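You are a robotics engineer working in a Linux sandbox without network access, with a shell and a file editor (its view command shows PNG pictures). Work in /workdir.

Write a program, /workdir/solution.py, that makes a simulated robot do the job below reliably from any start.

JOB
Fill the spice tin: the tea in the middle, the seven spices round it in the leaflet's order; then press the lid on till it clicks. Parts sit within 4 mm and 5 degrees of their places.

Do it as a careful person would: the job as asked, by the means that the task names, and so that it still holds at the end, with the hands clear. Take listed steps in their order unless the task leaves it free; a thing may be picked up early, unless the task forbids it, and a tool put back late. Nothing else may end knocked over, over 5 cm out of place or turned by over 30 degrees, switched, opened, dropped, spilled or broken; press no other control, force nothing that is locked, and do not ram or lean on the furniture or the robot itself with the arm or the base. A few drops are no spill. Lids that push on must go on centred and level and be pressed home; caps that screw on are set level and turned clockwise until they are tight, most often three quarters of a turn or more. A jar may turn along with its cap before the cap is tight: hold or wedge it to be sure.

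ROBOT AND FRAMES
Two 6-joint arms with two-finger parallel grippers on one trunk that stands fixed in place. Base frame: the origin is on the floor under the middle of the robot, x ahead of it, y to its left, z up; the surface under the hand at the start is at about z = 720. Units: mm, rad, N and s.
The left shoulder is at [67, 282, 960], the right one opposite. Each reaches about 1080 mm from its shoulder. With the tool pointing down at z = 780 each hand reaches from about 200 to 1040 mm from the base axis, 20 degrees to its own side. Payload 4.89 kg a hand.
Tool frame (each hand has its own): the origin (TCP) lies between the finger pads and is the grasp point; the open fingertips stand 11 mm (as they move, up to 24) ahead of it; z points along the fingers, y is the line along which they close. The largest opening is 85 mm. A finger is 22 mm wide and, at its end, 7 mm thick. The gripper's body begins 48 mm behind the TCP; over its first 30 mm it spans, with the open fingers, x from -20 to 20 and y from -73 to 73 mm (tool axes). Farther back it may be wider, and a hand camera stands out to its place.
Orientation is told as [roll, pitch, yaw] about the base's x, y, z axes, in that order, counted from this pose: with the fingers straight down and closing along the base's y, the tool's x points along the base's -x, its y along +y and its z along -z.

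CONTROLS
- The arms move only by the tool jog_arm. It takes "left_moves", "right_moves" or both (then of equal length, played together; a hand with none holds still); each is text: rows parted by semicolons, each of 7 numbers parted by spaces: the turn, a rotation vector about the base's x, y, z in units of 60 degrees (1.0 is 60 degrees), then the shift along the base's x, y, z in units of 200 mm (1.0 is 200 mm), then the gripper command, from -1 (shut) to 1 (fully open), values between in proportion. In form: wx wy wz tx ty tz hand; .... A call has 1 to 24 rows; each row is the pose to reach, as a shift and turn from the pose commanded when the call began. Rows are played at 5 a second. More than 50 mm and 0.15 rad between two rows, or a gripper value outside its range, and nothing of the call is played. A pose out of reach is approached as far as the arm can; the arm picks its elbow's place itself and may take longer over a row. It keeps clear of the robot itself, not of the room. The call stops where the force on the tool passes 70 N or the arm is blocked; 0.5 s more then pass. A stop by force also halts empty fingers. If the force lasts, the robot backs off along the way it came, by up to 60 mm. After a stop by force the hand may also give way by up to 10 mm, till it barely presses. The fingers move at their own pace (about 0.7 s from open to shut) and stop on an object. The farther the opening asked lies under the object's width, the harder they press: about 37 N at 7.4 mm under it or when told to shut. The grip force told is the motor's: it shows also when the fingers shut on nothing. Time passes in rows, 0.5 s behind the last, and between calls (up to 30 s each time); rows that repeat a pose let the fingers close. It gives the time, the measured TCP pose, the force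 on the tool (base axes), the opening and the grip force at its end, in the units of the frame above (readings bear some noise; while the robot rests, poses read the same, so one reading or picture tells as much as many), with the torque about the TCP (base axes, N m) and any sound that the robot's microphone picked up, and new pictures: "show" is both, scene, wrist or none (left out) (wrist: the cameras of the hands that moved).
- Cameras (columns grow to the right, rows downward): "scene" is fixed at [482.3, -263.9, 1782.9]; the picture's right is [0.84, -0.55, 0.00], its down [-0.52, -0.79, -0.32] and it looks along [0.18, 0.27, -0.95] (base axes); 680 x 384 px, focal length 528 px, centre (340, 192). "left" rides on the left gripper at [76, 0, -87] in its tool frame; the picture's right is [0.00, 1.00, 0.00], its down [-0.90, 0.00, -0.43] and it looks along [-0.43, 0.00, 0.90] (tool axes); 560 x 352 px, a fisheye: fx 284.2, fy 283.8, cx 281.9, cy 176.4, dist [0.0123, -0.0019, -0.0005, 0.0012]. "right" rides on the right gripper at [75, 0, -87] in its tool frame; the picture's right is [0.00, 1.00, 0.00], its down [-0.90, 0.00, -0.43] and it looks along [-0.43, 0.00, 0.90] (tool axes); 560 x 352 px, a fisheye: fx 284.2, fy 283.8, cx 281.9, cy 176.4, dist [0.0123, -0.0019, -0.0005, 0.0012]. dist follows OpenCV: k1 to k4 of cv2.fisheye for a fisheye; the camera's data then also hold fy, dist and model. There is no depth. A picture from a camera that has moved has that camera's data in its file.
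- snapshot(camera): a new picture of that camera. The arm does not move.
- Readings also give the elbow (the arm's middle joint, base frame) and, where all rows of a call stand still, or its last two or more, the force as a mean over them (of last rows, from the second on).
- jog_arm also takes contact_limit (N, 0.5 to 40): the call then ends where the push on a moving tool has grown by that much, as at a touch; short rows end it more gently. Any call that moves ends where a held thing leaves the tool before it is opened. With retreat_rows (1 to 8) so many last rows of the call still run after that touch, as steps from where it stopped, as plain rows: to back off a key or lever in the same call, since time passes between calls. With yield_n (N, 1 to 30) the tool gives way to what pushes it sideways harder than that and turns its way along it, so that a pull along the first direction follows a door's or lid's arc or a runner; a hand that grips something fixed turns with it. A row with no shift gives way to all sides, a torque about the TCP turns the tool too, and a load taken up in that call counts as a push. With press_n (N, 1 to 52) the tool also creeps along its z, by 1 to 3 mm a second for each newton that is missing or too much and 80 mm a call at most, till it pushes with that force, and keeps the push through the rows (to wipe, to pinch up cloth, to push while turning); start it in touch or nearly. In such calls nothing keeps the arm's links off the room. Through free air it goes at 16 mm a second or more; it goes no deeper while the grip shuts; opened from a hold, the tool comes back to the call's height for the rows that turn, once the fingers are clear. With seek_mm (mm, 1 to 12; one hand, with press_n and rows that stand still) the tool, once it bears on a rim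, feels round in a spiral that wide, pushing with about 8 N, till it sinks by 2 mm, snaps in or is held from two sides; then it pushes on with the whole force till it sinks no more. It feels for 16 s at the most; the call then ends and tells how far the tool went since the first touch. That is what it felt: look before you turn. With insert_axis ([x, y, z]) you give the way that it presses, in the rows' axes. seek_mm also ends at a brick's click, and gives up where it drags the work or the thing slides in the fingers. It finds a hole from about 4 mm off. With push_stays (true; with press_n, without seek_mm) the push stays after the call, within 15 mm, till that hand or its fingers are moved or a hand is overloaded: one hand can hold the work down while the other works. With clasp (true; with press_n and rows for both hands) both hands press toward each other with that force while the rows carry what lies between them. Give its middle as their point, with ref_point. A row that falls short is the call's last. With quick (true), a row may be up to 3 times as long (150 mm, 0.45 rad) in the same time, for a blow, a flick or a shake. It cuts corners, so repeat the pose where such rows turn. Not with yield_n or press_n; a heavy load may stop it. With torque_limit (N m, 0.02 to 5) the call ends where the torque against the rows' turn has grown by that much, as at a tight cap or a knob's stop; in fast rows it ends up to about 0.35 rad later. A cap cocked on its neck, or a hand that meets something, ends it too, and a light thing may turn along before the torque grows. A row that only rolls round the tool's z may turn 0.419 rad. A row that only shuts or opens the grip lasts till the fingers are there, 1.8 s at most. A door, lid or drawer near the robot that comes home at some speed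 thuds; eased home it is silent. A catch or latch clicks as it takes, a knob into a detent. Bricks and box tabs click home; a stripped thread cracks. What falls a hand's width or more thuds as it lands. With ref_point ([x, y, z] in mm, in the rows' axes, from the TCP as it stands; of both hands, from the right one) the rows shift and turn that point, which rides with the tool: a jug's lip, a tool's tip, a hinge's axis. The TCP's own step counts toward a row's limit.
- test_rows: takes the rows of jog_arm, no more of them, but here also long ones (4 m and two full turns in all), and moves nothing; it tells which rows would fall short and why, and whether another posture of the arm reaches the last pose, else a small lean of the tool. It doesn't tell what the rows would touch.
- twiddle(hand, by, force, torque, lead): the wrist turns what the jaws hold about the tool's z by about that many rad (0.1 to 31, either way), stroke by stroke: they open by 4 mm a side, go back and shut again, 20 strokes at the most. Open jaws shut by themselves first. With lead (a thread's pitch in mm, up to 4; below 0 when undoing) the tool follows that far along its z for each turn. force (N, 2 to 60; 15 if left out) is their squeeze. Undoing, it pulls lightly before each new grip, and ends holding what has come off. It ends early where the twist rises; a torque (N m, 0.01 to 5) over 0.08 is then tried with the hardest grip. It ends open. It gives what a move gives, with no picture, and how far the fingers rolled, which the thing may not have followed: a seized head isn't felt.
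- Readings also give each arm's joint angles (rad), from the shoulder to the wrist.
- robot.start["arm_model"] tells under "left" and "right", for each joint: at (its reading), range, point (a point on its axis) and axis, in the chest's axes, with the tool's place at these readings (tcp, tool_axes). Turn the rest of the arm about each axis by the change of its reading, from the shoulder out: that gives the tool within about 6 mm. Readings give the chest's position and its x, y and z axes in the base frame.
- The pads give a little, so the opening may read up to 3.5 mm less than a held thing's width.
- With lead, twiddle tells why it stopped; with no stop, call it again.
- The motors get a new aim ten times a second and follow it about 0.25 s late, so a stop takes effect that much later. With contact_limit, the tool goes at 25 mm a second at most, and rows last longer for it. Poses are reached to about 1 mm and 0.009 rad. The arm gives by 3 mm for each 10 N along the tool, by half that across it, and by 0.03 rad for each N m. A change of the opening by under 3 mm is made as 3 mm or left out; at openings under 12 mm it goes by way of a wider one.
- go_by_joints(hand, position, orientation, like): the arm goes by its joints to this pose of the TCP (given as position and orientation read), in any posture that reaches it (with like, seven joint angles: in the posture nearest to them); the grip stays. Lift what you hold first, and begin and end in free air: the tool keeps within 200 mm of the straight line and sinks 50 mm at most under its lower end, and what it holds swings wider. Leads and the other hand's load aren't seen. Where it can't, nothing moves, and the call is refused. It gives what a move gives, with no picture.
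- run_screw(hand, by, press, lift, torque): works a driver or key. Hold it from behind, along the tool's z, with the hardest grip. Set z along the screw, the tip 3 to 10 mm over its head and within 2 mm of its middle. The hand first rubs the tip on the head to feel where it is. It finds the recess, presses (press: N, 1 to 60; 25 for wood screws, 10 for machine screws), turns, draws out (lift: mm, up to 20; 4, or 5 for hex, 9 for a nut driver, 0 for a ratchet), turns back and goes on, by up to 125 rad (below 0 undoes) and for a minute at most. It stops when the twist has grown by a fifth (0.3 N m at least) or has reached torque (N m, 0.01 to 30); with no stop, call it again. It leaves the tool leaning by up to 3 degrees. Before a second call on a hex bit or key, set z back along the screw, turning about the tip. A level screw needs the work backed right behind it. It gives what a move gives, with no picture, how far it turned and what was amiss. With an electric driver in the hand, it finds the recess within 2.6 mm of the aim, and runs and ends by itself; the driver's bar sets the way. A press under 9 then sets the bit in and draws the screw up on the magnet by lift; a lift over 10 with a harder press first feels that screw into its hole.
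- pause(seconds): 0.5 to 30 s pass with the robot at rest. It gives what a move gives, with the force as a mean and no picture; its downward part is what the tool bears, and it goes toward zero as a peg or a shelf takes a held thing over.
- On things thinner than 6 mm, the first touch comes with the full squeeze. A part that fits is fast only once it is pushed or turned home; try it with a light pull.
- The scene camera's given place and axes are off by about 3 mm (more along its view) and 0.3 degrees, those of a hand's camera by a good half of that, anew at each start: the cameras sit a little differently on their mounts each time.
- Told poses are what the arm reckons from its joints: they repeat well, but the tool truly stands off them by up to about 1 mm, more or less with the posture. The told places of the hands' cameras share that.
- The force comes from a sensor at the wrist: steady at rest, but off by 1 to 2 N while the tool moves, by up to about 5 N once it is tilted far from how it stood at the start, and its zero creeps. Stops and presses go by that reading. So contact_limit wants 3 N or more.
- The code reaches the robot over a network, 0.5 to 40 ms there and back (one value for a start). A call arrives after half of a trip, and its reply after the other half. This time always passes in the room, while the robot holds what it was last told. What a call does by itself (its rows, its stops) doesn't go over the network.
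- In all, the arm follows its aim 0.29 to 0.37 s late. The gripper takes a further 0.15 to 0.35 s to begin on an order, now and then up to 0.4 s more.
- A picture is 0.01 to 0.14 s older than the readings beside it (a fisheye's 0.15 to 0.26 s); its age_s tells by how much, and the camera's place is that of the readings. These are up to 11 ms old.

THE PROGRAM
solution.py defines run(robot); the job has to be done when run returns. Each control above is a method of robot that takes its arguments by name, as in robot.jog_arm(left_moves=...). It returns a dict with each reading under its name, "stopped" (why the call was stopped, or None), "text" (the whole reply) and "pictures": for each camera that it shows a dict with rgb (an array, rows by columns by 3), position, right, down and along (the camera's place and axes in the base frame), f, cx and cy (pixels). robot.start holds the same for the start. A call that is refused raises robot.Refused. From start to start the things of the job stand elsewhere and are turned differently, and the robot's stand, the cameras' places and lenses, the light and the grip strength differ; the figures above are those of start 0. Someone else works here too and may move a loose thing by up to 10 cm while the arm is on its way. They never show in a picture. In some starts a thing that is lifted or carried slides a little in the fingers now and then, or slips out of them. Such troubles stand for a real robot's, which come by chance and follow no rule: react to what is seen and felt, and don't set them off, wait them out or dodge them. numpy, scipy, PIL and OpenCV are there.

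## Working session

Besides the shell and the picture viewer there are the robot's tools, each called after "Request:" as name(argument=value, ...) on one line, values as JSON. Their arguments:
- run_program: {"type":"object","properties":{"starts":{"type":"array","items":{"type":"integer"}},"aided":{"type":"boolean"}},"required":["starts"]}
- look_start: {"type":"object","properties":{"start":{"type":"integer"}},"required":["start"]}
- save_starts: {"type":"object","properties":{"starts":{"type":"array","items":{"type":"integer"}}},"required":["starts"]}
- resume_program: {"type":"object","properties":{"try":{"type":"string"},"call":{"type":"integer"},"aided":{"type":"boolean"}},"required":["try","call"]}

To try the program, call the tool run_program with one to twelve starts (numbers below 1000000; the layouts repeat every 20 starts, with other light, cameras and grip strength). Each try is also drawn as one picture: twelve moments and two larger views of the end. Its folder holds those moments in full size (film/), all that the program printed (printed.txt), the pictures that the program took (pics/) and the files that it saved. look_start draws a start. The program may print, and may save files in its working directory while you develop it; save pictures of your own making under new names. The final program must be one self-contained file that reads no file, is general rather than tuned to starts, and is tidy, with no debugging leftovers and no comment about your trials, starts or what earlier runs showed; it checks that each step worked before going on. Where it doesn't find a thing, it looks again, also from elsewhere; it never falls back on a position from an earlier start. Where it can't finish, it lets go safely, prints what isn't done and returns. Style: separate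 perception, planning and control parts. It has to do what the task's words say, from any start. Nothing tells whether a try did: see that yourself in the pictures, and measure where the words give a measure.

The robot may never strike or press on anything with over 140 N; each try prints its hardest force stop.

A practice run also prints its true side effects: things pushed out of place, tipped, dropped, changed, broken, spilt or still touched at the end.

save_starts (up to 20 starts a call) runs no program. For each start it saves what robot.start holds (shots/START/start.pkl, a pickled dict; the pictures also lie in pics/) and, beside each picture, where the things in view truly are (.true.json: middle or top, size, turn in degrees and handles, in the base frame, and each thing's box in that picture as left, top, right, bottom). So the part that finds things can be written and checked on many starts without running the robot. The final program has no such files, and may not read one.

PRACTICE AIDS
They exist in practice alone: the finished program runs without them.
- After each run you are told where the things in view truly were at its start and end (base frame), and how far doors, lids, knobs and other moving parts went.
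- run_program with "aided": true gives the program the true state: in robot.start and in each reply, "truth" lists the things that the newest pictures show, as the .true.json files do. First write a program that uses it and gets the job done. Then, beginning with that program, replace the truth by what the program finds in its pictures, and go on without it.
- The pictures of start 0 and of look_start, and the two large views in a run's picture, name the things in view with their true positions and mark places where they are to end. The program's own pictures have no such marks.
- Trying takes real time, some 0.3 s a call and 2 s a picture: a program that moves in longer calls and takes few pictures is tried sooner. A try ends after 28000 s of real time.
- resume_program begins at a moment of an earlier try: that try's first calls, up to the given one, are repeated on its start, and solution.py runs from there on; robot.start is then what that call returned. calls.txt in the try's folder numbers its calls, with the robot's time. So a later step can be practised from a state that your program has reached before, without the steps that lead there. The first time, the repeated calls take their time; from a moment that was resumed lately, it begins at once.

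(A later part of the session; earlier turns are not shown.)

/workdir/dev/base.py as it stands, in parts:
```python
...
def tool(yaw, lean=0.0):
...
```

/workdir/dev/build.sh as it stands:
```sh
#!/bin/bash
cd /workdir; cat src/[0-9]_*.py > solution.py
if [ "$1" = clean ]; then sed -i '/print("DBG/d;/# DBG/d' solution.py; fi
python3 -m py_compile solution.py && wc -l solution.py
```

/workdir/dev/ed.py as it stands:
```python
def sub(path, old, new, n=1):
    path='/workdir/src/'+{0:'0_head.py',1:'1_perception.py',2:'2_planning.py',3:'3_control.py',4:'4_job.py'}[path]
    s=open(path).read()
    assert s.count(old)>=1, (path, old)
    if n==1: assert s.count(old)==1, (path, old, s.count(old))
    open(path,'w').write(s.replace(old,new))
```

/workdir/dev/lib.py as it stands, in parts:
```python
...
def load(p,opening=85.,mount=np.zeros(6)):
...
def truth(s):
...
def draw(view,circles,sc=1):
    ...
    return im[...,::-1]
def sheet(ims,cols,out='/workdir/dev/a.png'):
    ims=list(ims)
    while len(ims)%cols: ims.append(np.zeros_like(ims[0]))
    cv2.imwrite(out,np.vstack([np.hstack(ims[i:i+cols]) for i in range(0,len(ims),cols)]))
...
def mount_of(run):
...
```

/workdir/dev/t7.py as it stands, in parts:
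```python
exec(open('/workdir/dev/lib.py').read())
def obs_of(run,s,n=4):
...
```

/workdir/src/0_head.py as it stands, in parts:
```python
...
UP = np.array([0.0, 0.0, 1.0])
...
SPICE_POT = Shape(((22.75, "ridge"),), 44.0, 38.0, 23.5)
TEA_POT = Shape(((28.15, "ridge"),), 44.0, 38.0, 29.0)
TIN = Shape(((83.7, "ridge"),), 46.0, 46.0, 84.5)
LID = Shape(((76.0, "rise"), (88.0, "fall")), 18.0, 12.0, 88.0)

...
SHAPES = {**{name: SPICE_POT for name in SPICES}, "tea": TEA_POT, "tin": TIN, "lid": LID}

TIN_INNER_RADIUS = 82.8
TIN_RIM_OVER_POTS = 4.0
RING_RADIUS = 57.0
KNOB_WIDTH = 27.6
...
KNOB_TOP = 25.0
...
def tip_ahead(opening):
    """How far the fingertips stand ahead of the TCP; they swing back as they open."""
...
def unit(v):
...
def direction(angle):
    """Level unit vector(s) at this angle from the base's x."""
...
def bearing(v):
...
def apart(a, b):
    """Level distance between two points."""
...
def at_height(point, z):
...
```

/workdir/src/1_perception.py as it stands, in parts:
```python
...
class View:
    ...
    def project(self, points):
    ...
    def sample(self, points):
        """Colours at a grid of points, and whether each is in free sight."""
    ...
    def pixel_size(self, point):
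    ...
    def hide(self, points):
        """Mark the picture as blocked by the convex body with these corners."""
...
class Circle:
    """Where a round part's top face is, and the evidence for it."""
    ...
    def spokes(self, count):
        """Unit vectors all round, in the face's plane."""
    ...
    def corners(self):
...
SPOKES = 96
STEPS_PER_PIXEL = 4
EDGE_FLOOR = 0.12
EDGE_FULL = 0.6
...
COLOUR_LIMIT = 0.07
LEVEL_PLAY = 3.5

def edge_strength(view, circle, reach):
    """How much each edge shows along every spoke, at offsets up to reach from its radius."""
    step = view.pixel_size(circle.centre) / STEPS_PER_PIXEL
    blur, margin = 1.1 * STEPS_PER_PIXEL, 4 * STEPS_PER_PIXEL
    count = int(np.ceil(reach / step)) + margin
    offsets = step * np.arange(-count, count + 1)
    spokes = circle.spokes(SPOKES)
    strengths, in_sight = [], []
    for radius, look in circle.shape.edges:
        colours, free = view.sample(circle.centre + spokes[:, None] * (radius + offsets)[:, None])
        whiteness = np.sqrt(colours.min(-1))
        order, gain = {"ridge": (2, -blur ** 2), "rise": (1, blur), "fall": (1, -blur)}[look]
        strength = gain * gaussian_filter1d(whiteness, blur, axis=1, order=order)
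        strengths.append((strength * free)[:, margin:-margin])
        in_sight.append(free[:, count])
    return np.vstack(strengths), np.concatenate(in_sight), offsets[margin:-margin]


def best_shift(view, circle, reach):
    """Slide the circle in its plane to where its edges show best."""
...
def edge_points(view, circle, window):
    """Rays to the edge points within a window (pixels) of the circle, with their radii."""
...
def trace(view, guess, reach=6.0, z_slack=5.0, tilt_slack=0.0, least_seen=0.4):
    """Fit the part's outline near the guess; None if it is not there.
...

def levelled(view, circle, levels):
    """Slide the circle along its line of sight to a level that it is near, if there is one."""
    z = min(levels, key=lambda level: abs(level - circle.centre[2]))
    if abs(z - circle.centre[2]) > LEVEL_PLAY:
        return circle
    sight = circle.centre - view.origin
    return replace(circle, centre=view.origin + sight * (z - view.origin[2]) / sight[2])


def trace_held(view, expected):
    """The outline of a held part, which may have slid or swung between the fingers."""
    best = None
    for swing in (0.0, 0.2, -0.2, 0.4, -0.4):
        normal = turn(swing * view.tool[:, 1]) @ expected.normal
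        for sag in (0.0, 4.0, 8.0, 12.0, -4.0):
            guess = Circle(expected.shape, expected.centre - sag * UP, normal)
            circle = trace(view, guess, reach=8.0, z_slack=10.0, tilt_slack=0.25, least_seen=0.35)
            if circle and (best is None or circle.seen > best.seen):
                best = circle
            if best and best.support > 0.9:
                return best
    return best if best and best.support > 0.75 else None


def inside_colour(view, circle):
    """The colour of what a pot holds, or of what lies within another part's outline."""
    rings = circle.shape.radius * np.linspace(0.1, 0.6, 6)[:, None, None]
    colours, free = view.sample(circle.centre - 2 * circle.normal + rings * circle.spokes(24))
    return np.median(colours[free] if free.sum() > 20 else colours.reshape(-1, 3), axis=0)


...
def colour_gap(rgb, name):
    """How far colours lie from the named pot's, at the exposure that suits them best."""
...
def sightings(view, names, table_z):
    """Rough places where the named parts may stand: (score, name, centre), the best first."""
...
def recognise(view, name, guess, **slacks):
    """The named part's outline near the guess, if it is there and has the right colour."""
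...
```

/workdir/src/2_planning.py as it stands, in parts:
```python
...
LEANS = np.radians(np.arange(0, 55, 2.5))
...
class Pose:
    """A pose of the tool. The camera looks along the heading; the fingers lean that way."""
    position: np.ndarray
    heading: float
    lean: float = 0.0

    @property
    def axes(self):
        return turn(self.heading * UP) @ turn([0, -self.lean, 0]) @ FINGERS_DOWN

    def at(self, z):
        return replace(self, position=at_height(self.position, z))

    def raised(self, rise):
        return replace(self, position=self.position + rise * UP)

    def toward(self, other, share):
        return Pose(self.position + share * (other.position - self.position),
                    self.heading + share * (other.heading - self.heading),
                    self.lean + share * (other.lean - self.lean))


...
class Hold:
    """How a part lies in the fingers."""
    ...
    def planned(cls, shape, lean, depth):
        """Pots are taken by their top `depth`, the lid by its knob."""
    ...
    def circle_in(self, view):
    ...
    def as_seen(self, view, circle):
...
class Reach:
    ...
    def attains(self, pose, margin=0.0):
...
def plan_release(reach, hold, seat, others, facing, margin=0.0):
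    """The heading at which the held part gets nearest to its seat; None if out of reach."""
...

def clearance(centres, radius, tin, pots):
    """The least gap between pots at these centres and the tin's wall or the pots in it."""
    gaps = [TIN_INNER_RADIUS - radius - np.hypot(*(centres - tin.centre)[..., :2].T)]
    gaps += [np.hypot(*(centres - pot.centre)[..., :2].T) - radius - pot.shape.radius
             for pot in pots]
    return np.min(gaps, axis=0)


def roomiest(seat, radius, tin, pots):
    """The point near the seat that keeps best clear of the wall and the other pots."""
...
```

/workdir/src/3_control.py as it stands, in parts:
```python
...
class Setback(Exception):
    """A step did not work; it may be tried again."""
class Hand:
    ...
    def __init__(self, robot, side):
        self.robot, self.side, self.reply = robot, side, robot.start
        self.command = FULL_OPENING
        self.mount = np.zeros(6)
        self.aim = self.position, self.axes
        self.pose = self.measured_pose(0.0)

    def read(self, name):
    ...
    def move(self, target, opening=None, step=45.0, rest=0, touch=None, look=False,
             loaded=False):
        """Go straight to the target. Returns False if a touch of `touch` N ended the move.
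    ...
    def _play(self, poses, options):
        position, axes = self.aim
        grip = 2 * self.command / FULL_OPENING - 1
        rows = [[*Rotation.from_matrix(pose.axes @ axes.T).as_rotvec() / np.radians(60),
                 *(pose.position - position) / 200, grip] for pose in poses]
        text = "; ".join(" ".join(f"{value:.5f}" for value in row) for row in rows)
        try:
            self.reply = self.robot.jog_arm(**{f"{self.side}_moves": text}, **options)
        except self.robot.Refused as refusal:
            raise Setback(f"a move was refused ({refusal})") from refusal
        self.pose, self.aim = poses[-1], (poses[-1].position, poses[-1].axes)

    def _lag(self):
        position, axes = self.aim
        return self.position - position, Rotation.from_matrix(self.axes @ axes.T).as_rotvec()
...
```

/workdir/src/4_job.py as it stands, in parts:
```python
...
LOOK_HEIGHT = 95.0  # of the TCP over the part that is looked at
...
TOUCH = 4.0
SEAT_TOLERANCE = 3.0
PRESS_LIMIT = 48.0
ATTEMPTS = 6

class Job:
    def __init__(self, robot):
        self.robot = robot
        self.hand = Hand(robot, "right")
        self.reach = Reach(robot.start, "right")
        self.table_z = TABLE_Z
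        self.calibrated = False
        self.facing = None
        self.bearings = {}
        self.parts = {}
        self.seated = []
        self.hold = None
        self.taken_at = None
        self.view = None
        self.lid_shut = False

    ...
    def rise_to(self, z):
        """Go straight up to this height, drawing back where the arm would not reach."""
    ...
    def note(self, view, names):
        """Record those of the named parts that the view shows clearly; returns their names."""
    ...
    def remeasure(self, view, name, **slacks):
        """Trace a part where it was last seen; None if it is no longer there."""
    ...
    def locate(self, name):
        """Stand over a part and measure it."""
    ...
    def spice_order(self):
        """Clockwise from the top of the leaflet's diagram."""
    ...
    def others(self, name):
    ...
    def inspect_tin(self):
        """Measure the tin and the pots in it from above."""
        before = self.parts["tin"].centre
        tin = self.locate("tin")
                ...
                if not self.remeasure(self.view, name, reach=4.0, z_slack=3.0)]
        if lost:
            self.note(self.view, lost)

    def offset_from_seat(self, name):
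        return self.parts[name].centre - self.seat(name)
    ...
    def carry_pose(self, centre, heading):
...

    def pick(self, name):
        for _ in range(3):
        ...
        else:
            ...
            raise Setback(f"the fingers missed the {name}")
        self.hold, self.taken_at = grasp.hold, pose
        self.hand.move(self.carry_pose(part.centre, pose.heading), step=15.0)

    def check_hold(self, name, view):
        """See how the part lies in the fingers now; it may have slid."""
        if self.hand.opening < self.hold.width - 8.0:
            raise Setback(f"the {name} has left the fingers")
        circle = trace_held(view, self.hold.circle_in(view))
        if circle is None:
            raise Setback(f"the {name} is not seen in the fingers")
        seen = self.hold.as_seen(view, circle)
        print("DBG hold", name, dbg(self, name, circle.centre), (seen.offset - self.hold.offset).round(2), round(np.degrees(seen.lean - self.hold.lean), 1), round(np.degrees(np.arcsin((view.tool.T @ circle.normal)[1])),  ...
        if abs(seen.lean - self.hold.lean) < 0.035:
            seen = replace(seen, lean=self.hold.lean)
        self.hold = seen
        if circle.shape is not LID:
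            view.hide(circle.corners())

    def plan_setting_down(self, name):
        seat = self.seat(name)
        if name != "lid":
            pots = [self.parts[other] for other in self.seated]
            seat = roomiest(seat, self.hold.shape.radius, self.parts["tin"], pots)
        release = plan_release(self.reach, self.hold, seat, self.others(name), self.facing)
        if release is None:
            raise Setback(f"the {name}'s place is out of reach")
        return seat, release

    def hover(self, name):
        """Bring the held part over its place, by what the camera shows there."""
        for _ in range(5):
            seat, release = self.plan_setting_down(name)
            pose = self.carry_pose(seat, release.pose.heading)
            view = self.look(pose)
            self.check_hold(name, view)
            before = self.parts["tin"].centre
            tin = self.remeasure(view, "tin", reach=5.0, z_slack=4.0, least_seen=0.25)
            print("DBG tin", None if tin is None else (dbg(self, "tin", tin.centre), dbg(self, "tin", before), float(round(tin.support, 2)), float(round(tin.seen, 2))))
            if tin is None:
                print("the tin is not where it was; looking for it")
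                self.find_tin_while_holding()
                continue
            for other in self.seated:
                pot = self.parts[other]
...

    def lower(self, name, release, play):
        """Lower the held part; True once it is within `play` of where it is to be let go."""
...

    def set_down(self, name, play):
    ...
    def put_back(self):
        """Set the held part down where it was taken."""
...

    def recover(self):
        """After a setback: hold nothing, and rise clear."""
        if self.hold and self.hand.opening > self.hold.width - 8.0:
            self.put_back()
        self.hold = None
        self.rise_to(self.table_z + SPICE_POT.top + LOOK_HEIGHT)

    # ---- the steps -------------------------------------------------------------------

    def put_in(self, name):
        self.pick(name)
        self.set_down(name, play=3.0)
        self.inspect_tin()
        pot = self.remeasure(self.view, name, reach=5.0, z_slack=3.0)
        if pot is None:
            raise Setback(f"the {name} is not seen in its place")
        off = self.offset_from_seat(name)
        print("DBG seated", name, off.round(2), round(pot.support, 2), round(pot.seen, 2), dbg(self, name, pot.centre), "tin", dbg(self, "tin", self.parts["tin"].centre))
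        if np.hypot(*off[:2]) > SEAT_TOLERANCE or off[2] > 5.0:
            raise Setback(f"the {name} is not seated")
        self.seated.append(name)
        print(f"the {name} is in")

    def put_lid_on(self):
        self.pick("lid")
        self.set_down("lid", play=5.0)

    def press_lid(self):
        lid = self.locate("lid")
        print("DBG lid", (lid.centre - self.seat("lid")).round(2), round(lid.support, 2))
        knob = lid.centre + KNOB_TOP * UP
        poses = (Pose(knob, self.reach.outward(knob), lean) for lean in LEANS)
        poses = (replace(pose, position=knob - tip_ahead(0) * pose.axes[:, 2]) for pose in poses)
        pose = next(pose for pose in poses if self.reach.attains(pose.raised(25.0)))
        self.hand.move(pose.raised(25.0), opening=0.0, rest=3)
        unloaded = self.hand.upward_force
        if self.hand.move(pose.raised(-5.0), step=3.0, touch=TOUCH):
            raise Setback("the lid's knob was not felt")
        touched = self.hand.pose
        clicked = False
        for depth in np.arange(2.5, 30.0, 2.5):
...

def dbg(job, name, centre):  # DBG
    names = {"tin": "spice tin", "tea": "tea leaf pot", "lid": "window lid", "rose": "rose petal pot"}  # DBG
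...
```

Request:
resume_program(try="016_start0", call=33)

```text
start 0: the program ran to its end; ended at 150 s after 44 calls; force stops 0; side effects: chai ginger is still touched; picture: runs/017_start0/film.png
truly, at the start (base frame, mm): spice tin middle [728.0, 16.0, 743.0], turned 137.0 degrees; turmeric pot middle [493.0, 192.0, 745.0], turned -46.0 degrees; cardamom pot middle [587.0, 94.0, 745.0], turned 4.0 degrees; saffron pot middle [506.0, 63.0, 745.0], turned 54.0 degrees; ginger pot middle [412.0, 161.0, 745.0], turned 104.0 degrees; pepper pot middle [459.0, 112.0, 745.0], turned 154.0 degrees; rose petal pot middle [446.0, 241.0, 745.0], turned -156.0 degrees; cinnamon pot middle [540.0, 143.0, 745.0], turned -106.0 degrees; tea leaf pot middle [787.0, -212.0, 745.0], turned -48.0 degrees; window lid middle [899.0, -300.0, 744.0], turned -38.0 degrees; mug middle [588.0, 351.0, 844.0], turned -69.0 degrees; mug middle [642.0, 395.0, 844.0], turned -83.0 degrees; paper napkin middle [514.0, 441.0, 812.0], its own corners [[417.0, 441.0, 837.0], [512.0, 343.0, 834.0], [618.0, 449.0, 808.0], [521.0, 545.0, 808.0]], 100% lying open; paper napkin middle [513.0, 442.0, 810.0], its own corners [[417.0, 441.0, 835.0], [511.0, 343.0, 832.0], [617.0, 450.0, 807.0], [521.0, 546.0, 807.0]], 98% lying open; paper napkin middle [514.0, 441.0, 809.0], its own corners [[417.0, 440.0, 833.0], [511.0, 343.0, 831.0], [618.0, 449.0, 806.0], [521.0, 545.0, 806.0]], 100% lying open; paper napkin middle [513.0, 442.0, 808.0], its own corners [[416.0, 440.0, 832.0], [511.0, 343.0, 829.0], [617.0, 450.0, 805.0], [520.0, 546.0, 805.0]], 97% lying open
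truly, at the end (base frame, mm): spice tin middle [728.0, 16.0, 743.0], turned 137.0 degrees; turmeric pot middle [493.0, 192.0, 745.0], turned -46.0 degrees; cardamom pot middle [587.0, 94.0, 745.0], turned 4.0 degrees; saffron pot middle [506.0, 63.0, 745.0], turned 54.0 degrees; ginger pot middle [777.0, 29.0, 800.0], turned 79.0 degrees; pepper pot middle [459.0, 112.0, 745.0], turned 154.0 degrees; rose petal pot middle [446.0, 241.0, 745.0], turned -156.0 degrees; cinnamon pot middle [540.0, 143.0, 745.0], turned -106.0 degrees; tea leaf pot middle [727.0, 15.0, 743.0], turned -48.0 degrees; window lid middle [899.0, -300.0, 744.0], turned -38.0 degrees; spice tin leaflet middle [912.0, 164.0, 853.0], turned -49.0 degrees; spice tray middle [488.0, 140.0, 729.0], turned -46.0 degrees; lid tray middle [866.0, -274.0, 729.0], turned -38.0 degrees; saucer middle [1047.0, -163.0, 729.0], turned -45.0 degrees; teaspoon middle [1124.0, -92.0, 727.0], turned 138.0 degrees; teaspoon middle [1153.0, -64.0, 727.0], turned 131.0 degrees
1 tin [728.9  16.8 766.7] r 57.7 True foot 749.8 [0.3, -0.4, 0.2] [0.07, 0.04, 0.01]
2 tin [728.9  16.9 766.7] r 58.6 False foot 765.7 [-0.8, -0.4, -0.1] [0.05, -0.07, 0.01]
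2.5 tin [729.2  17.  766.7] r 59.8 False foot 766.8 [0.0, -0.2, 1.4] [0.05, -0.01, 0.01]
3 tin [729.2  17.  766.7] r 60.2 False foot 766.5 [0.3, 0.5, 0.4] [-0.07, 0.02, 0.0]
3.5 tin [729.5  17.1 766.7] r 60.4 False foot 766.4 [0.4, -0.2, 0.8] [0.05, 0.03, 0.01]
4 tin [729.4  17.  766.7] r 61.1 False foot 766.6 [-0.3, 0.3, 0.7] [-0.01, -0.06, 0.01]
6 tin [729.6  17.1 766.7] r 62.8 False foot 766.6 [0.2, 0.1, 1.0] [0.01, 0.01, 0.0]
-3 tin [729.6  17.2 766.7] r 53.5 True foot 749.1 [0.1, -0.4, 0.3] [0.06, 0.01, 0.01]
-5 tin [729.6  17.2 766.7] r 52.3 True foot 748.8 [0.1, 0.3, -0.4] [-0.04, 0.01, 0.01]
-7 tin [729.5  17.2 766.7] r 50.2 True foot 749.6 [0.1, 0.3, 0.2] [-0.04, 0.01, 0.0]
```

```bash
cd /workdir && export OMP_NUM_THREADS=1 OPENBLAS_NUM_THREADS=1 && cat > dev/t8.py <<'E'
exec(open('/workdir/dev/lib.py').read())
order=['tea','ginger','saffron','cardamom','turmeric','cinnamon','rose','pepper']
def go(run,s,pairs):
    mount,rim=mount_of(run); T=truth(s)
    for k,(a,b) in enumerate(pairs):
        va=load(f'{run}/pics/{a:03d}_right',85,mount)
        tin=levelled(va,trace(va,Circle(TIN,at_height(T['tin'],rim+2)),z_slack=5),[rim+2])
        pots={}
        for sc,n,c in sightings(va,order[:k+1],rim-46):
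            if apart(c,tin.centre)<70 and n not in pots:
                t=recognise(va,n,Circle(SHAPES[n],at_height(c,rim-2)))
                if t: pots[n]=levelled(va,t,[rim-2])
        lid=k==7
        vb=load(f'{run}/pics/{b:03d}_right',27.6 if lid else 46.5,mount)
        hd=bearing(vb.tool[:,1])-np.pi/2; lean=np.arctan2(vb.tool[:,2]@direction(hd),-vb.tool[2,2])
        h=Hold.planned(LID if lid else SPICE_POT,lean,13.)
        if not lid: vb.hide(h.circle_in(vb).corners())
        F=np.array([direction(hd),direction(hd+np.pi/2)])
        out=[]
        for lab,old,z,zs in [('tin',tin,rim+2,4),('tinfix',tin,rim+2,.05)]+[(n[:3],p,rim-2,3) for n,p in pots.items()]:
            t=trace(vb,Circle(old.shape,old.centre),z_slack=zs,reach=4,least_seen=.25)
            if t: out.append(f"{lab}{(F@(levelled(vb,t,[z]).centre-old.centre)).round(1).tolist()}{t.seen:.2f}".replace(' ',''))
        print(k,round(np.degrees(hd)),' '.join(out))
go('runs/016_start7',7,[(34,43),(50,59),(66,75),(81,90),(96,104),(125,132),(152,160),(165,174)][:5]+[(138,146),(152,160),(165,174)])
ps=[int(p[-14:-11]) for p in sorted(glob.glob('runs/016_start0/pics/*right.json'))]; print(ps[13:46])
E
python3 dev/t8.py
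```

```text
0 21 tin[-0.2,0.6]0.53 tea[0.2,0.6]0.83
1 -29 tin[-0.5,0.6]0.51 gin[-0.3,0.4]1.00 tea[0.0,0.5]0.98
2 86 tin[-0.7,-0.4]0.44 tinfix[0.1,-0.4]0.41 saf[-0.4,-0.3]0.40
3 41 tin[-0.9,-0.3]0.43 tinfix[0.2,-0.4]0.36 car[-0.3,-0.1]0.47 gin[-0.5,-0.4]0.46
4 -4 tin[-1.0,0.0]0.43 tinfix[-0.0,0.3]0.33 saf[-0.6,-0.1]0.35 tur[-0.5,-0.0]0.54 gin[-0.9,-0.1]0.52
5 -249 tin[0.0,0.4]0.51 car[0.0,0.6]0.35 saf[0.1,0.7]0.49 tur[0.0,0.5]1.00 cin[-0.1,0.5]0.94 tea[0.0,0.5]1.00 gin[0.2,0.7]1.00
6 61 tin[0.4,0.9]0.51 cin[0.4,0.8]0.84 car[0.4,1.0]0.36 saf[0.4,1.0]1.00 tea[0.5,0.9]1.00 ros[0.4,0.8]0.99 gin[0.3,0.9]1.00
7 41 tin[-0.5,0.5]0.53 saf[-0.5,0.4]1.00 tea[-0.3,0.3]0.96 pep[-0.3,0.2]0.95 ros[-0.1,0.3]0.94 gin[-0.6,0.2]0.90
[34, 35, 37, 43, 50, 51, 53, 59, 66, 67, 69, 75, 81, 82, 84, 90, 96, 97, 98, 104, 110, 112, 113, 119, 125, 126, 127, 133, 139, 140, 141, 147, 148]
```

```bash
cd /workdir && export OMP_NUM_THREADS=1 OPENBLAS_NUM_THREADS=1 && cat > dev/t9.py <<'E'
exec(open('/workdir/dev/lib.py').read())
ims=[]
for run,s,pics in (('runs/016_start0',0,(140,141,147)),('runs/016_start7',7,(167,168,174))):
    mount,rim=mount_of(run); T=truth(s)
    for i,p in enumerate(pics):
        v=load(f'{run}/pics/{p:03d}_right',(85,45.6,27.6)[i],mount)
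        hd=bearing(v.tool[:,1])-np.pi/2; lean=np.arctan2(v.tool[:,2]@direction(hd),-v.tool[2,2])
        g=Hold.planned(LID,lean,0).circle_in(v) if i==2 else Circle(LID,at_height(T['lid'],rim-26))
        c=best_shift(v,g,6)
        rays,radii,n=edge_points(v,c,6)
        t=trace(v,g,reach=8,z_slack=10,tilt_slack=.25*(i==2),least_seen=.2)
        print(p,n,len(rays),None if t is None else ((t.centre-g.centre).round(1),round(np.degrees(t.tilt),1),round(t.support,2),round(t.seen,2)))
        im=draw(v,{'l':replace(c,rays=rays)},1.25).copy()
        for r in (76,88):
            for u in v.project((t or g).centre+r*(t or g).spokes(32)): cv2.circle(im,tuple(np.round((u+.5)*1.25-.5).astype(int)),1,(0,255,0),-1)
        ims.append(im)
cv2.imwrite('dev/a.png',np.hstack([np.vstack(ims[1:3]),np.vstack(ims[4:])]))
E
python3 dev/t9.py
```

```text
140 192 184 (array([ 1.5,  0.6, -1.3]), np.float64(0.0), np.float64(0.92), np.float64(0.92))
141 160 160 (array([ 1.7,  0.8, -0.9]), np.float64(0.0), np.float64(0.82), np.float64(0.68))
147 112 112 (array([ 0.1, -0. , -1.2]), np.float64(0.9), np.float64(0.79), np.float64(0.46))
167 181 178 (array([ 2.4, -0.5, -1.4]), np.float64(0.0), np.float64(0.89), np.float64(0.84))
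168 164 164 (array([ 1.7,  0.1, -0.5]), np.float64(0.0), np.float64(0.66), np.float64(0.56))
174 154 137 None
```

View /workdir/dev/a.png

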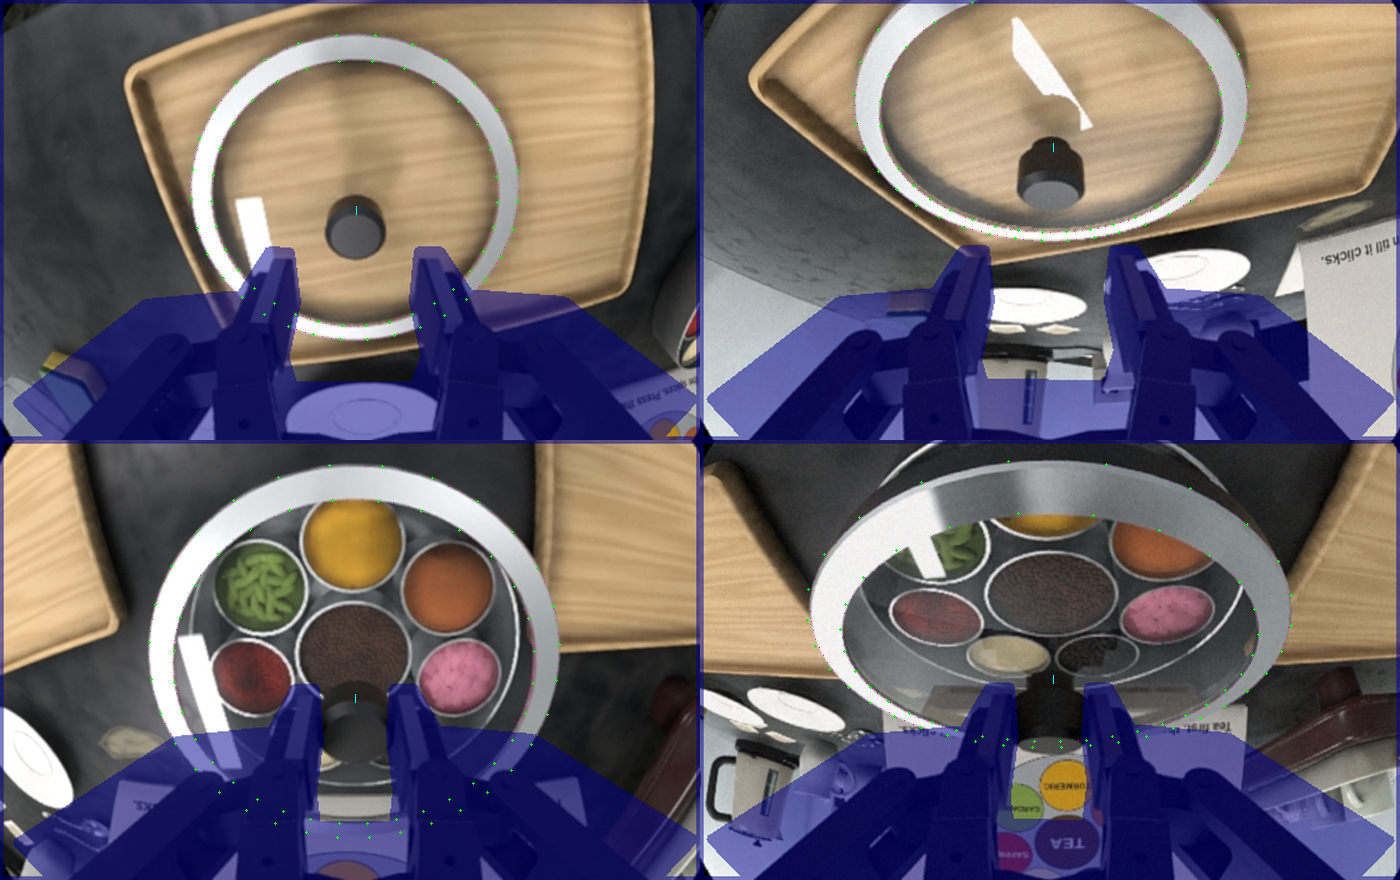

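```bash
cd /workdir && export OMP_NUM_THREADS=1 OPENBLAS_NUM_THREADS=1 && python3 - <<'E'
p='/workdir/src/1_perception.py'
s=open(p).read()
a=s.index('def edge_strength('); b=s.index('def levelled(')
new='''def spoke_scales(view, circle):
    """For every spoke of every edge, the length along it that one pixel covers."""
    spokes = circle.spokes(SPOKES)
    scales = []
    for radius, _ in circle.shape.edges:
        outline = view.project(circle.centre + radius * spokes)
        outward = view.project(circle.centre + (radius + 1.0) * spokes) - outline
        along = np.roll(outline, -1, axis=0) - np.roll(outline, 1, axis=0)
        across = np.abs(outward[:, 0] * along[:, 1] - outward[:, 1] * along[:, 0])
        scales.append(np.linalg.norm(along, axis=1) / (across + 1e-9))
    return np.clip(scales, 0.2, 5.0)


def edge_strength(view, circle, scales, reach):
    """How much each edge shows along every spoke, at offsets up to `reach` pixels from it."""
    blur, margin = 1.1 * STEPS_PER_PIXEL, 4 * STEPS_PER_PIXEL
    count = int(np.ceil(reach * STEPS_PER_PIXEL)) + margin
    offsets = np.arange(-count, count + 1) / STEPS_PER_PIXEL
    spokes = circle.spokes(SPOKES)
    strengths, in_sight = [], []
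    for (radius, look), scale in zip(circle.shape.edges, scales):
        radii = radius + scale[:, None] * offsets
        colours, free = view.sample(circle.centre + spokes[:, None] * radii[..., None])
        whiteness = np.sqrt(colours.min(-1))
        order, gain = {"ridge": (2, -blur ** 2), "rise": (1, blur), "fall": (1, -blur)}[look]
        strength = gain * gaussian_filter1d(whiteness, blur, axis=1, order=order)
        strengths.append((strength * free)[:, margin:-margin])
        in_sight.append(free[:, count])
    return np.vstack(strengths), np.concatenate(in_sight), offsets[margin:-margin]


def best_shift(view, circle, reach):
    """Slide the circle in its plane to where its edges show best."""
    scales = spoke_scales(view, circle)
    swell = np.arange(-2, 2.1, 0.5)
    strength, _, offsets = edge_strength(view, circle, scales, 1.5 * reach / scales.min() + 3)
    strength = np.tanh(strength / EDGE_FULL)
    spokes = circle.spokes(SPOKES)
    count = int(np.ceil(reach / (0.7 * view.pixel_size(circle.centre))))
    grid = np.linspace(-reach, reach, 2 * count + 1)
    shifts = (grid[:, None, None] * spokes[0] + grid[:, None] * spokes[SPOKES // 4]).reshape(-1, 3)
    rows = np.arange(0, len(strength), 2)
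    outward = shifts @ spokes[rows % SPOKES].T
    across = ((shifts ** 2).sum(1)[:, None] - outward ** 2) / (2 * circle.shape.radius)
    wanted = (outward - across)[:, None] + view.pixel_size(circle.centre) * swell[:, None]
    columns = np.rint((wanted / scales.ravel()[rows] - offsets[0]) * STEPS_PER_PIXEL).astype(int)
    score = strength[rows, columns.clip(0, len(offsets) - 1)].sum(-1) - np.abs(swell)
    return replace(circle, centre=circle.centre + shifts[score.max(1).argmax()])


def edge_points(view, circle, window):
    """Edge points within a window (pixels) of the circle: their rays, radii and scales."""
    scales = spoke_scales(view, circle)
    strength, in_sight, offsets = edge_strength(view, circle, scales, window)
    rows, scales = np.arange(len(strength)), scales.ravel()
    peak = strength[:, 1:-1].argmax(1) + 1
    before, top, after = (strength[rows, peak + k] for k in (-1, 0, 1))
    found = in_sight & (top > EDGE_FLOOR) & (top >= before) & (top >= after)
    fine = 0.5 * (before - after) / np.minimum(before - 2 * top + after, -1e-9)
    offset = scales * (offsets[peak] + fine.clip(-0.5, 0.5) / STEPS_PER_PIXEL)
    radii = np.repeat([radius for radius, _ in circle.shape.edges], SPOKES)
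    points = circle.centre + circle.spokes(SPOKES)[rows % SPOKES] * (radii + offset)[:, None]
    return view.rays(view.project(points[found])), radii[found], scales[found], in_sight.sum()


def radial_error(origin, rays, radii, centre, normal):
    """How far outside their radii the rays meet the plane of a circle."""
    hits = origin + rays * (((centre - origin) @ normal) / (rays @ normal))[:, None]
    return np.linalg.norm(hits - centre, axis=1) - radii


def trace(view, guess, reach=6.0, z_slack=5.0, tilt_slack=0.0, least_seen=0.4):
    """Fit the part's outline near the guess; None if it is not there.

    The slacks say how far its height and its tilt may differ from the guess.
    """
    circle = best_shift(view, guess, reach)
    sideways = guess.spokes(4)[:2]
    weights = 5.0 / np.array([z_slack, tilt_slack, tilt_slack]).clip(1e-4)

    def pose(x):
        return x[:3], unit(guess.normal + x[3:] @ sideways)

    x = np.r_[circle.centre, 0.0, 0.0]
    for window in (3.5, 2.5, 2.0):
        rays, radii, scales, in_sight = edge_points(view, circle, window)
        if len(rays) < 12:
            return None

        def misfits(x):
            noise = 0.3 * scales + 0.06
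            return radial_error(view.origin, rays @ view.axes, radii, *pose(x)) / noise

        def errors(x):
            misfit = misfits(x)
            softened = np.sign(misfit) * np.sqrt(np.log1p(misfit ** 2))
            return np.r_[softened, weights * [x[2] - guess.centre[2], x[3], x[4]]]

        x = least_squares(errors, x, x_scale=[1, 1, 1, 0.02, 0.02], max_nfev=30, ftol=1e-4).x
        circle = Circle(guess.shape, *pose(x))
    good = np.abs(misfits(x)) < 2.0
    circle = replace(circle, support=good.sum() / in_sight, rays=rays[good], radii=radii[good],
                     seen=good.sum() / (SPOKES * len(guess.shape.edges)))
    if circle.support < 0.6 or circle.seen < least_seen:
        return None
    return replace(circle, colour=inside_colour(view, circle))


'''
open(p,'w').write(s[:a]+new+s[b:])
E
cat > dev/t9.py <<'E'
exec(open('/workdir/dev/lib.py').read())
for run,s,pics in (('runs/016_start0',0,(140,141,147,157,163)),('runs/016_start7',7,(167,168,174,182,187,194,195,201))):
    mount,rim=mount_of(run); T=truth(s)
    for p in pics:
        v=load(f'{run}/pics/{p:03d}_right',45,mount)
        i=2 if apart(v.tcp,T['tin'])<50 else 1
        v=load(f'{run}/pics/{p:03d}_right',(85,45.6,27.6)[i],mount)
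        hd=bearing(v.tool[:,1])-np.pi/2; lean=np.arctan2(v.tool[:,2]@direction(hd),-v.tool[2,2])
        g=Hold.planned(LID,lean,0).circle_in(v) if i==2 else Circle(LID,at_height(T['lid'],rim-26))
        t=trace_held(v,g) if i==2 else trace(v,g,reach=8,z_slack=10,least_seen=.2)
        if t is None: print(p,None); continue
        c=levelled(v,t,[g.centre[2]])
        e=radial_error(v.origin,t.rays@v.axes,0*t.radii,c.centre,c.normal)
        print(p,i,(t.centre-g.centre).round(1),round(np.degrees(t.tilt),1),round(t.support,2),round(t.seen,2),np.median(e[t.radii<80]).round(2),np.median(e[t.radii>80]).round(2))
E
python3 dev/t9.py; python3 dev/t8.py | head -8
```

```text
140 1 [ 1.5  0.7 -1.2] 0.0 0.95 0.84 75.66 87.36
141 1 [ 1.6  0.8 -1. ] 0.0 0.94 0.78 75.65 87.37
147 2 [ 0.1  0.  -1.2] 0.7 0.82 0.49 75.33 87.01
157 1 [ 2.2  0.5 -0.9] 0.0 0.94 0.79 75.7 87.4
163 2 [-0.1 -0.  -0.6] 1.1 0.85 0.49 75.71 87.48
167 1 [ 2.5 -0.4 -1.6] 0.0 0.94 0.84 75.34 87.22
168 1 [ 1.7  0.1 -0.5] 0.0 0.86 0.73 75.69 87.38
174 None
182 1 [ 2.4  1.  -0.5] 0.0 0.88 0.76 75.79 87.41
187 None
194 1 [ 2.3  1.2 -1.9] 0.0 0.96 0.86 75.23 87.11
195 1 [ 1.6  1.9 -0.7] 0.0 0.87 0.76 75.62 87.2
201 None
0 21 tin[-0.1,0.7]0.53 tinfix[-1.0,0.7]0.33 tea[0.2,0.6]0.81
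1 -29 tin[-0.4,0.6]0.51 gin[-0.3,0.4]1.00 tea[0.0,0.5]0.97
2 86 tin[-0.8,-0.4]0.44 tinfix[0.1,-0.3]0.41 saf[-0.4,-0.2]0.40
3 41 tin[-0.9,-0.3]0.43 tinfix[0.2,-0.2]0.36 car[-0.3,-0.1]0.47 gin[-0.3,-0.4]0.45
4 -4 tin[-1.3,0.2]0.41 tinfix[-0.2,0.5]0.34 saf[-0.6,-0.1]0.35 tur[-0.5,-0.0]0.54 gin[-0.8,-0.1]0.51
5 -249 tin[0.1,0.4]0.51 car[0.0,0.6]0.35 saf[0.1,0.7]0.49 tur[0.0,0.5]1.00 cin[-0.1,0.5]0.93 tea[0.0,0.6]1.00 gin[0.2,0.8]1.00
6 61 tin[0.4,0.9]0.52 cin[0.4,0.8]0.84 car[0.3,1.0]0.36 saf[0.4,1.0]1.00 tea[0.4,0.9]1.00 ros[0.3,0.8]0.99 gin[0.3,1.0]1.00
7 41 tin[-0.5,0.5]0.57 saf[-0.6,0.4]1.00 car[-0.3,0.3]0.64 tea[-0.3,0.3]1.00 pep[-0.3,0.2]1.00 ros[-0.1,0.3]1.00 gin[-0.6,0.2]0.96
```

```bash
cd /workdir && export OMP_NUM_THREADS=1 OPENBLAS_NUM_THREADS=1 && python3 - <<'E'
exec(open('/workdir/dev/ed.py').read())
sub(0,'((76.0, "rise"), (88.0, "fall"))','((75.7, "rise"), (87.4, "fall"))')
sub(0,'83.7, "ridge"','83.5, "ridge"')
E
python3 dev/t9.py; cat > dev/t10.py <<'E'
exec(open('/workdir/dev/lib.py').read())
run='runs/016_start7'; mount,rim=mount_of(run)
v=load(f'{run}/pics/174_right',27.6,mount)
hd=bearing(v.tool[:,1])-np.pi/2; lean=np.arctan2(v.tool[:,2]@direction(hd),-v.tool[2,2])
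g=Hold.planned(LID,lean,0).circle_in(v)
c=best_shift(v,g,8); print(c.centre-g.centre)
rays,radii,sc,n=edge_points(v,c,6)
im=draw(v,{'l':replace(c,rays=rays)},2.5).copy()
for r in (75.7,87.4):
    for u in v.project(g.centre+r*g.spokes(96)): cv2.circle(im,tuple(np.round((u+.5)*2.5-.5).astype(int)),1,(0,255,0),-1)
for u in v.project(v.origin+100*rays@v.axes): cv2.circle(im,tuple(np.round((u+.5)*2.5-.5).astype(int)),1,(0,0,255),-1)
cv2.imwrite('dev/a.png',im[:680,150:1250])
E
python3 dev/t10.py
```

```text
140 1 [ 1.2  0.4 -0.1] 0.0 0.93 0.82 75.65 87.32
141 1 [ 1.2  0.6 -0.2] 0.0 0.96 0.8 75.68 87.25
147 2 [-0.3 -0.  -0.4] 0.4 0.89 0.53 75.48 87.08
157 1 [ 1.8  0.3 -0. ] 0.0 0.96 0.8 75.75 87.32
163 2 [-0.4 -0.1  0.1] 0.5 0.88 0.51 75.83 87.46
167 1 [ 1.6 -0.8 -0.6] 0.0 0.93 0.83 75.34 87.21
168 1 [ 1.3 -0.1 -0.1] 0.0 0.92 0.79 75.72 87.25
174 None
182 1 [1.9 0.9 0. ] 0.0 0.92 0.79 75.81 87.36
187 None
194 1 [ 1.4  0.8 -0.9] 0.0 0.92 0.82 75.23 87.07
195 1 [ 1.2  1.7 -0.2] 0.0 0.95 0.82 75.65 87.1
201 None
[-0.32  0.32  0.  ]
```

View /workdir/dev/a.png

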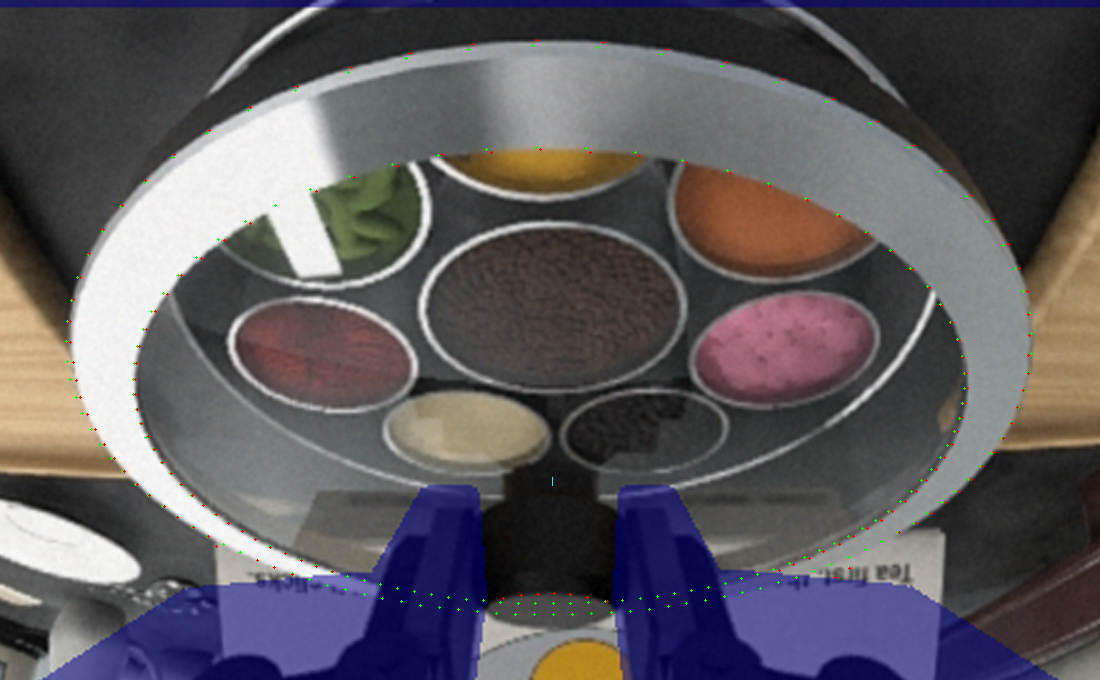

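```bash
cd /workdir && export OMP_NUM_THREADS=1 OPENBLAS_NUM_THREADS=1 && cat > dev/t10.py <<'E'
src=open('/workdir/dev/lib.py').read()
exec(src)
exec(open('/workdir/src/1_perception.py').read().replace('circle.support < 0.6','circle.support < 0.2'))
run='runs/016_start7'; mount,rim=mount_of(run)
for p in (174,187,201,214,235):
  v=load(f'{run}/pics/{p}_right',27.6,mount)
  hd=bearing(v.tool[:,1])-np.pi/2; lean=np.arctan2(v.tool[:,2]@direction(hd),-v.tool[2,2])
  h=Hold.planned(LID,lean,0); g=h.circle_in(v)
  for sag in (0,4,8):
    t=trace(v,replace(g,centre=g.centre-sag*UP),reach=8,z_slack=10,tilt_slack=.25,least_seen=.1)
    if t: s=h.as_seen(v,t); print(p,sag,(t.centre-g.centre).round(1),np.degrees(s.lean-h.lean).round(1),np.degrees(t.tilt).round(1),round(t.support,2),round(t.seen,2),(t.radii<80).sum(),(t.radii>80).sum())
E
python3 dev/t10.py
```

```text
174 0 [-0.2  0.4  0.3] -0.0 0.3 0.65 0.52 70 30
174 4 [ 6.3  0.4 -3.2] -1.0 1.0 0.4 0.33 38 25
187 0 [-0.4  0.2  0.8] 0.2 0.3 0.62 0.5 68 28
187 4 [ 6.7  0.3 -4.4] -0.8 1.4 0.43 0.35 37 30
201 0 [-0.2  0.4  0. ] 0.0 0.2 0.64 0.51 69 29
201 4 [ 5.1  0.4 -3.2] -0.8 0.9 0.4 0.33 38 25
214 0 [-0.4  0.2 -1. ] 0.0 0.0 0.7 0.57 49 60
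214 4 [ 1.   0.5 -2.5] 0.7 1.2 0.46 0.39 58 16
214 8 [-0.2  8.1 -7.7] -0.3 0.3 0.26 0.22 19 24
235 0 [ 0.   0.6 -0.2] -0.6 0.6 0.68 0.55 48 57
235 4 [ 6.6  0.7 -3.3] -1.1 1.1 0.38 0.31 37 22
```

```bash
cd /workdir && export OMP_NUM_THREADS=1 OPENBLAS_NUM_THREADS=1 && python3 - <<'E'
exec(open('/workdir/dev/ed.py').read())
sub(1,'noise = 0.3 * scales + 0.06','noise = 0.3 * scales + 0.003 * guess.shape.radius')
sub(1,'best.support > 0.75 else','best.support > 0.7 else')
sub(0,'TIN_INNER_RADIUS = 82.8','TIN_INNER_RADIUS = 82.0')
sub(0,'RING_RADIUS = 57.0','RING_RADIUS = 56.3')
sub(1,'''def inside_colour(view, circle):''','''def steadied(view, circle, expected):
    """A held part's distance is less sure than its direction, and it slides mostly downward."""
    sight = unit(circle.centre - view.origin)
    ahead = unit(at_height(sight, 0.0))
    excess = (circle.centre - expected.centre) @ ahead / (sight @ ahead)
    if circle.shape is LID or abs(excess) > LEVEL_PLAY:
        return circle
    return replace(circle, centre=circle.centre - 0.75 * excess * sight)


def inside_colour(view, circle):''')
sub(3,'''        self.mount = np.zeros(6)
''','''        self.mount = np.zeros(6)
        self.clicks = 0
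''')
sub(3,'''    @property
    def heard(self):
        return str(self.reply.get("heard") or "")

''','')
sub(3,'''        self.pose, self.aim = poses[-1], (poses[-1].position, poses[-1].axes)
''','''        self.pose, self.aim = poses[-1], (poses[-1].position, poses[-1].axes)
        self.clicks += any(word in str(self.reply.get("heard")) for word in ("snap", "click"))
        if self.reply.get("heard"): print("DBG heard", self.reply.get("heard"))  # DBG
''')
s=open('/workdir/src/4_job.py').read()
a=s.index('    def check_hold('); b=s.index('    def lower(')
s=s[:a]+'''    def check_hold(self, name, view):
        """See how the part lies in the fingers now; it may have slid."""
        if not self.holding():
            raise Setback(f"the {name} has left the fingers")
        expected = self.hold.circle_in(view)
        circle = trace_held(view, expected)
        if circle is None:
            raise Setback(f"the {name} is not seen in the fingers")
        print("DBG hold", name, dbg(self, name, circle.centre), (view.tool.T @ (circle.centre - expected.centre)).round(1), round(np.degrees(self.hold.as_seen(view, circle).lean - self.hold.lean), 1), round(np.degrees(np.arcsin((view.tool.T @ circle.normal)[1])), 1), round(circle.support, 2), round(circle.seen, 2), self.hand.opening)
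        seen = self.hold.as_seen(view, steadied(view, circle, expected))
        if abs(seen.lean - self.hold.lean) < (0.015 if name == "lid" else 0.035):
            seen = replace(seen, lean=self.hold.lean)
        self.hold = seen
        if name != "lid":
            view.hide(circle.corners())

    def follow_tin(self, view):
        """Correct the places of the tin and its pots by those of them that are in sight."""
        names, shifts, weights = ["tin"] + self.seated, [], []
        for name in names:
            last = self.parts[name]
            circle = trace(view, Circle(last.shape, last.centre), reach=4.0, z_slack=3.0,
                           least_seen=0.3)
            if circle and (name == "tin" or colour_gap(circle.colour, name) < 2 * COLOUR_LIMIT):
                shifts.append(levelled(view, circle, [last.centre[2]]).centre - last.centre)
                weights.append(circle.seen ** 2)
        if not shifts or np.ptp(shifts, axis=0).max() > 4.0:
            raise Setback("the tin is not where it was")
        shift = at_height(np.average(shifts, axis=0, weights=weights), 0.0)
        print("DBG tin", shift.round(1), len(shifts), np.ptp(shifts, axis=0).round(1), dbg(self, "tin", self.parts["tin"].centre + shift))
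        for name in names:
            self.parts[name] = replace(self.parts[name], centre=self.parts[name].centre + shift)

    def plan_setting_down(self, name):
        seat = self.seat(name)
        if name != "lid":
            pots = [self.parts[other] for other in self.seated]
            seat = roomiest(seat, self.hold.shape.radius, self.parts["tin"], pots)
        release = plan_release(self.reach, self.hold, seat, self.others(name), self.facing)
        if release is None:
            raise Setback(f"the {name}'s place is out of reach")
        return self.carry_pose(seat, release.pose.heading), release

    def hover(self, name):
        """Bring the held part over its place, by what the camera shows there."""
        pose, _ = self.plan_setting_down(name)
        for _ in range(4):
            view = self.look(pose)
            self.check_hold(name, view)
            self.follow_tin(view)
            last, (pose, release) = pose, self.plan_setting_down(name)
            if apart(pose.position, last.position) < 4.0 and abs(pose.heading - last.heading) < 0.2:
                self.hand.move(pose, rest=1)
                return release
        raise Setback(f"the {name} could not be brought over its place")

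'''+s[b:]
a=s.index('    def recover('); b=s.index('def dbg(')
s=s[:a]+'''    def recover(self):
        """After a setback: hold nothing, and rise clear."""
        if self.holding():
            self.put_back()
        self.hold = None
        self.rise_to(self.table_z + SPICE_POT.top + LOOK_HEIGHT)

    # ---- the steps -------------------------------------------------------------------

    def put_in(self, name):
        if not self.tin_known:
            self.inspect_tin()
        self.pick(name)
        self.set_down(name, play=3.0)
        self.inspect_tin()
        pot = self.remeasure(self.view, name, reach=5.0, z_slack=3.0)
        if pot is None:
            raise Setback(f"the {name} is not seen in its place")
        off = self.offset_from_seat(name)
        print("DBG seated", name, off.round(2), round(pot.support, 2), round(pot.seen, 2), dbg(self, name, pot.centre), "tin", dbg(self, "tin", self.parts["tin"].centre))
        if np.hypot(*off[:2]) > SEAT_TOLERANCE or off[2] > 5.0:
            raise Setback(f"the {name} is not seated")
        self.seated.append(name)
        print(f"the {name} is in")

    def put_lid_on(self):
        if not self.tin_known:
            self.inspect_tin()
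        self.pick("lid")
        self.hand.clicks = 0
        self.set_down("lid", play=5.0)

    def press_lid(self):
        lid = self.locate("lid")
        print("DBG lid", (lid.centre - self.seat("lid")).round(2), round(lid.support, 2), dbg(self, "lid", lid.centre))
        knob = lid.centre + KNOB_TOP * UP
        pose = plan_press(self.reach, knob)
        if pose is None:
            raise Setback("the lid's knob is out of reach")
        self.hand.move(pose.raised(25.0), opening=0.0, rest=3)
        unloaded = self.hand.upward_force
        if self.hand.move(pose.raised(-5.0), step=3.0, touch=TOUCH):
            raise Setback("the lid's knob was not felt")
        touched = self.hand.pose
        for depth in np.arange(2.0, 30.0, 2.0):
            self.hand.move(touched.raised(-depth), rest=2, loaded=True)
            force = self.hand.upward_force - unloaded
            print("DBG press", depth, round(force, 1), (self.hand.position - pose.position).round(1))
            if force > (PRESS_HOME if self.hand.clicks else PRESS_LIMIT):
                break
        self.hand.move(pose.raised(40.0), step=10.0)
        if not self.hand.clicks:
            raise Setback("the lid did not click")
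        self.lid_shut = True
        lid = self.locate("lid")
        print("DBG lid", (lid.centre - self.seat("lid")).round(2), round(lid.support, 2), dbg(self, "lid", lid.centre))

    def attempt(self, step, *arguments):
        for _ in range(ATTEMPTS):
            try:
                return step(*arguments)
            except Setback as setback:
                print(f"setback: {setback}")
                self.tin_known = False
                self.recover()
        raise Setback("too many setbacks")

    def do(self):
        self.attempt(self.park_other_arm)
        self.attempt(self.calibrate)
        self.attempt(self.read_leaflet)
        for name in ["tea"] + self.spice_order():
            self.attempt(self.put_in, name)
        print("DBG ring", {n: self.offset_from_seat(n)[:2].round(1).tolist() for n in self.seated})
        self.attempt(self.put_lid_on)
        self.attempt(self.press_lid)


'''+s[b:]
open('/workdir/src/4_job.py','w').write(s)
sub(4,'''        if lost:
            self.note(self.view, lost)
''','''        if lost:
            self.note(self.view, lost)
        self.tin_known = True
''')
sub(4,'''        self.seated = []
''','''        self.seated = []
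        self.tin_known = False
''')
sub(4,'''PRESS_LIMIT = 48.0
''','''PRESS_HOME = 25.0
PRESS_LIMIT = 50.0
''')
sub(4,'''    def pick(self, name):''','''    def holding(self):
        return self.hold is not None and self.hand.opening > self.hold.width - 8.0

    def pick(self, name):''')
sub(4,'''        self.hold, self.taken_at = grasp.hold, pose
''','''        offset = self.hand.axes.T @ (part.centre - self.hand.position)
        self.hold, self.taken_at = replace(grasp.hold, offset=offset * [1, 0, 1]), pose
''')
sub(2,'''def clearance(centres''','''def plan_press(reach, point):
    """The most upright pose that has the shut fingertips on the point, or None."""
    for lean in LEANS:
        pose = Pose(point, reach.outward(point), lean)
        pose = replace(pose, position=point - tip_ahead(0) * pose.axes[:, 2])
        if reach.attains(pose.raised(40.0)):
            return pose
    return None


def clearance(centres''')
E
python3 dev/t9.py | tail -8; dev/build.sh
```

```text
167 1 [ 1.6 -0.8 -0.6] 0.0 0.95 0.85 75.34 87.22
168 1 [ 1.3 -0.  -0.1] 0.0 1.0 0.85 75.72 87.19
174 2 [-0.3  0.3  0.2] 0.4 0.86 0.69 75.96 87.6
182 1 [1.9 0.9 0. ] 0.0 1.0 0.86 75.81 87.32
187 2 [-0.4  0.2  0.7] 0.2 0.79 0.64 76.75 88.37
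194 1 [ 1.4  0.8 -0.9] 0.0 0.97 0.86 75.22 87.1
195 1 [ 1.2  1.7 -0.2] 0.0 1.0 0.86 75.66 87.1
201 2 [-0.2  0.3 -0.1] 0.3 0.88 0.7 75.62 87.26
1375 solution.py
```

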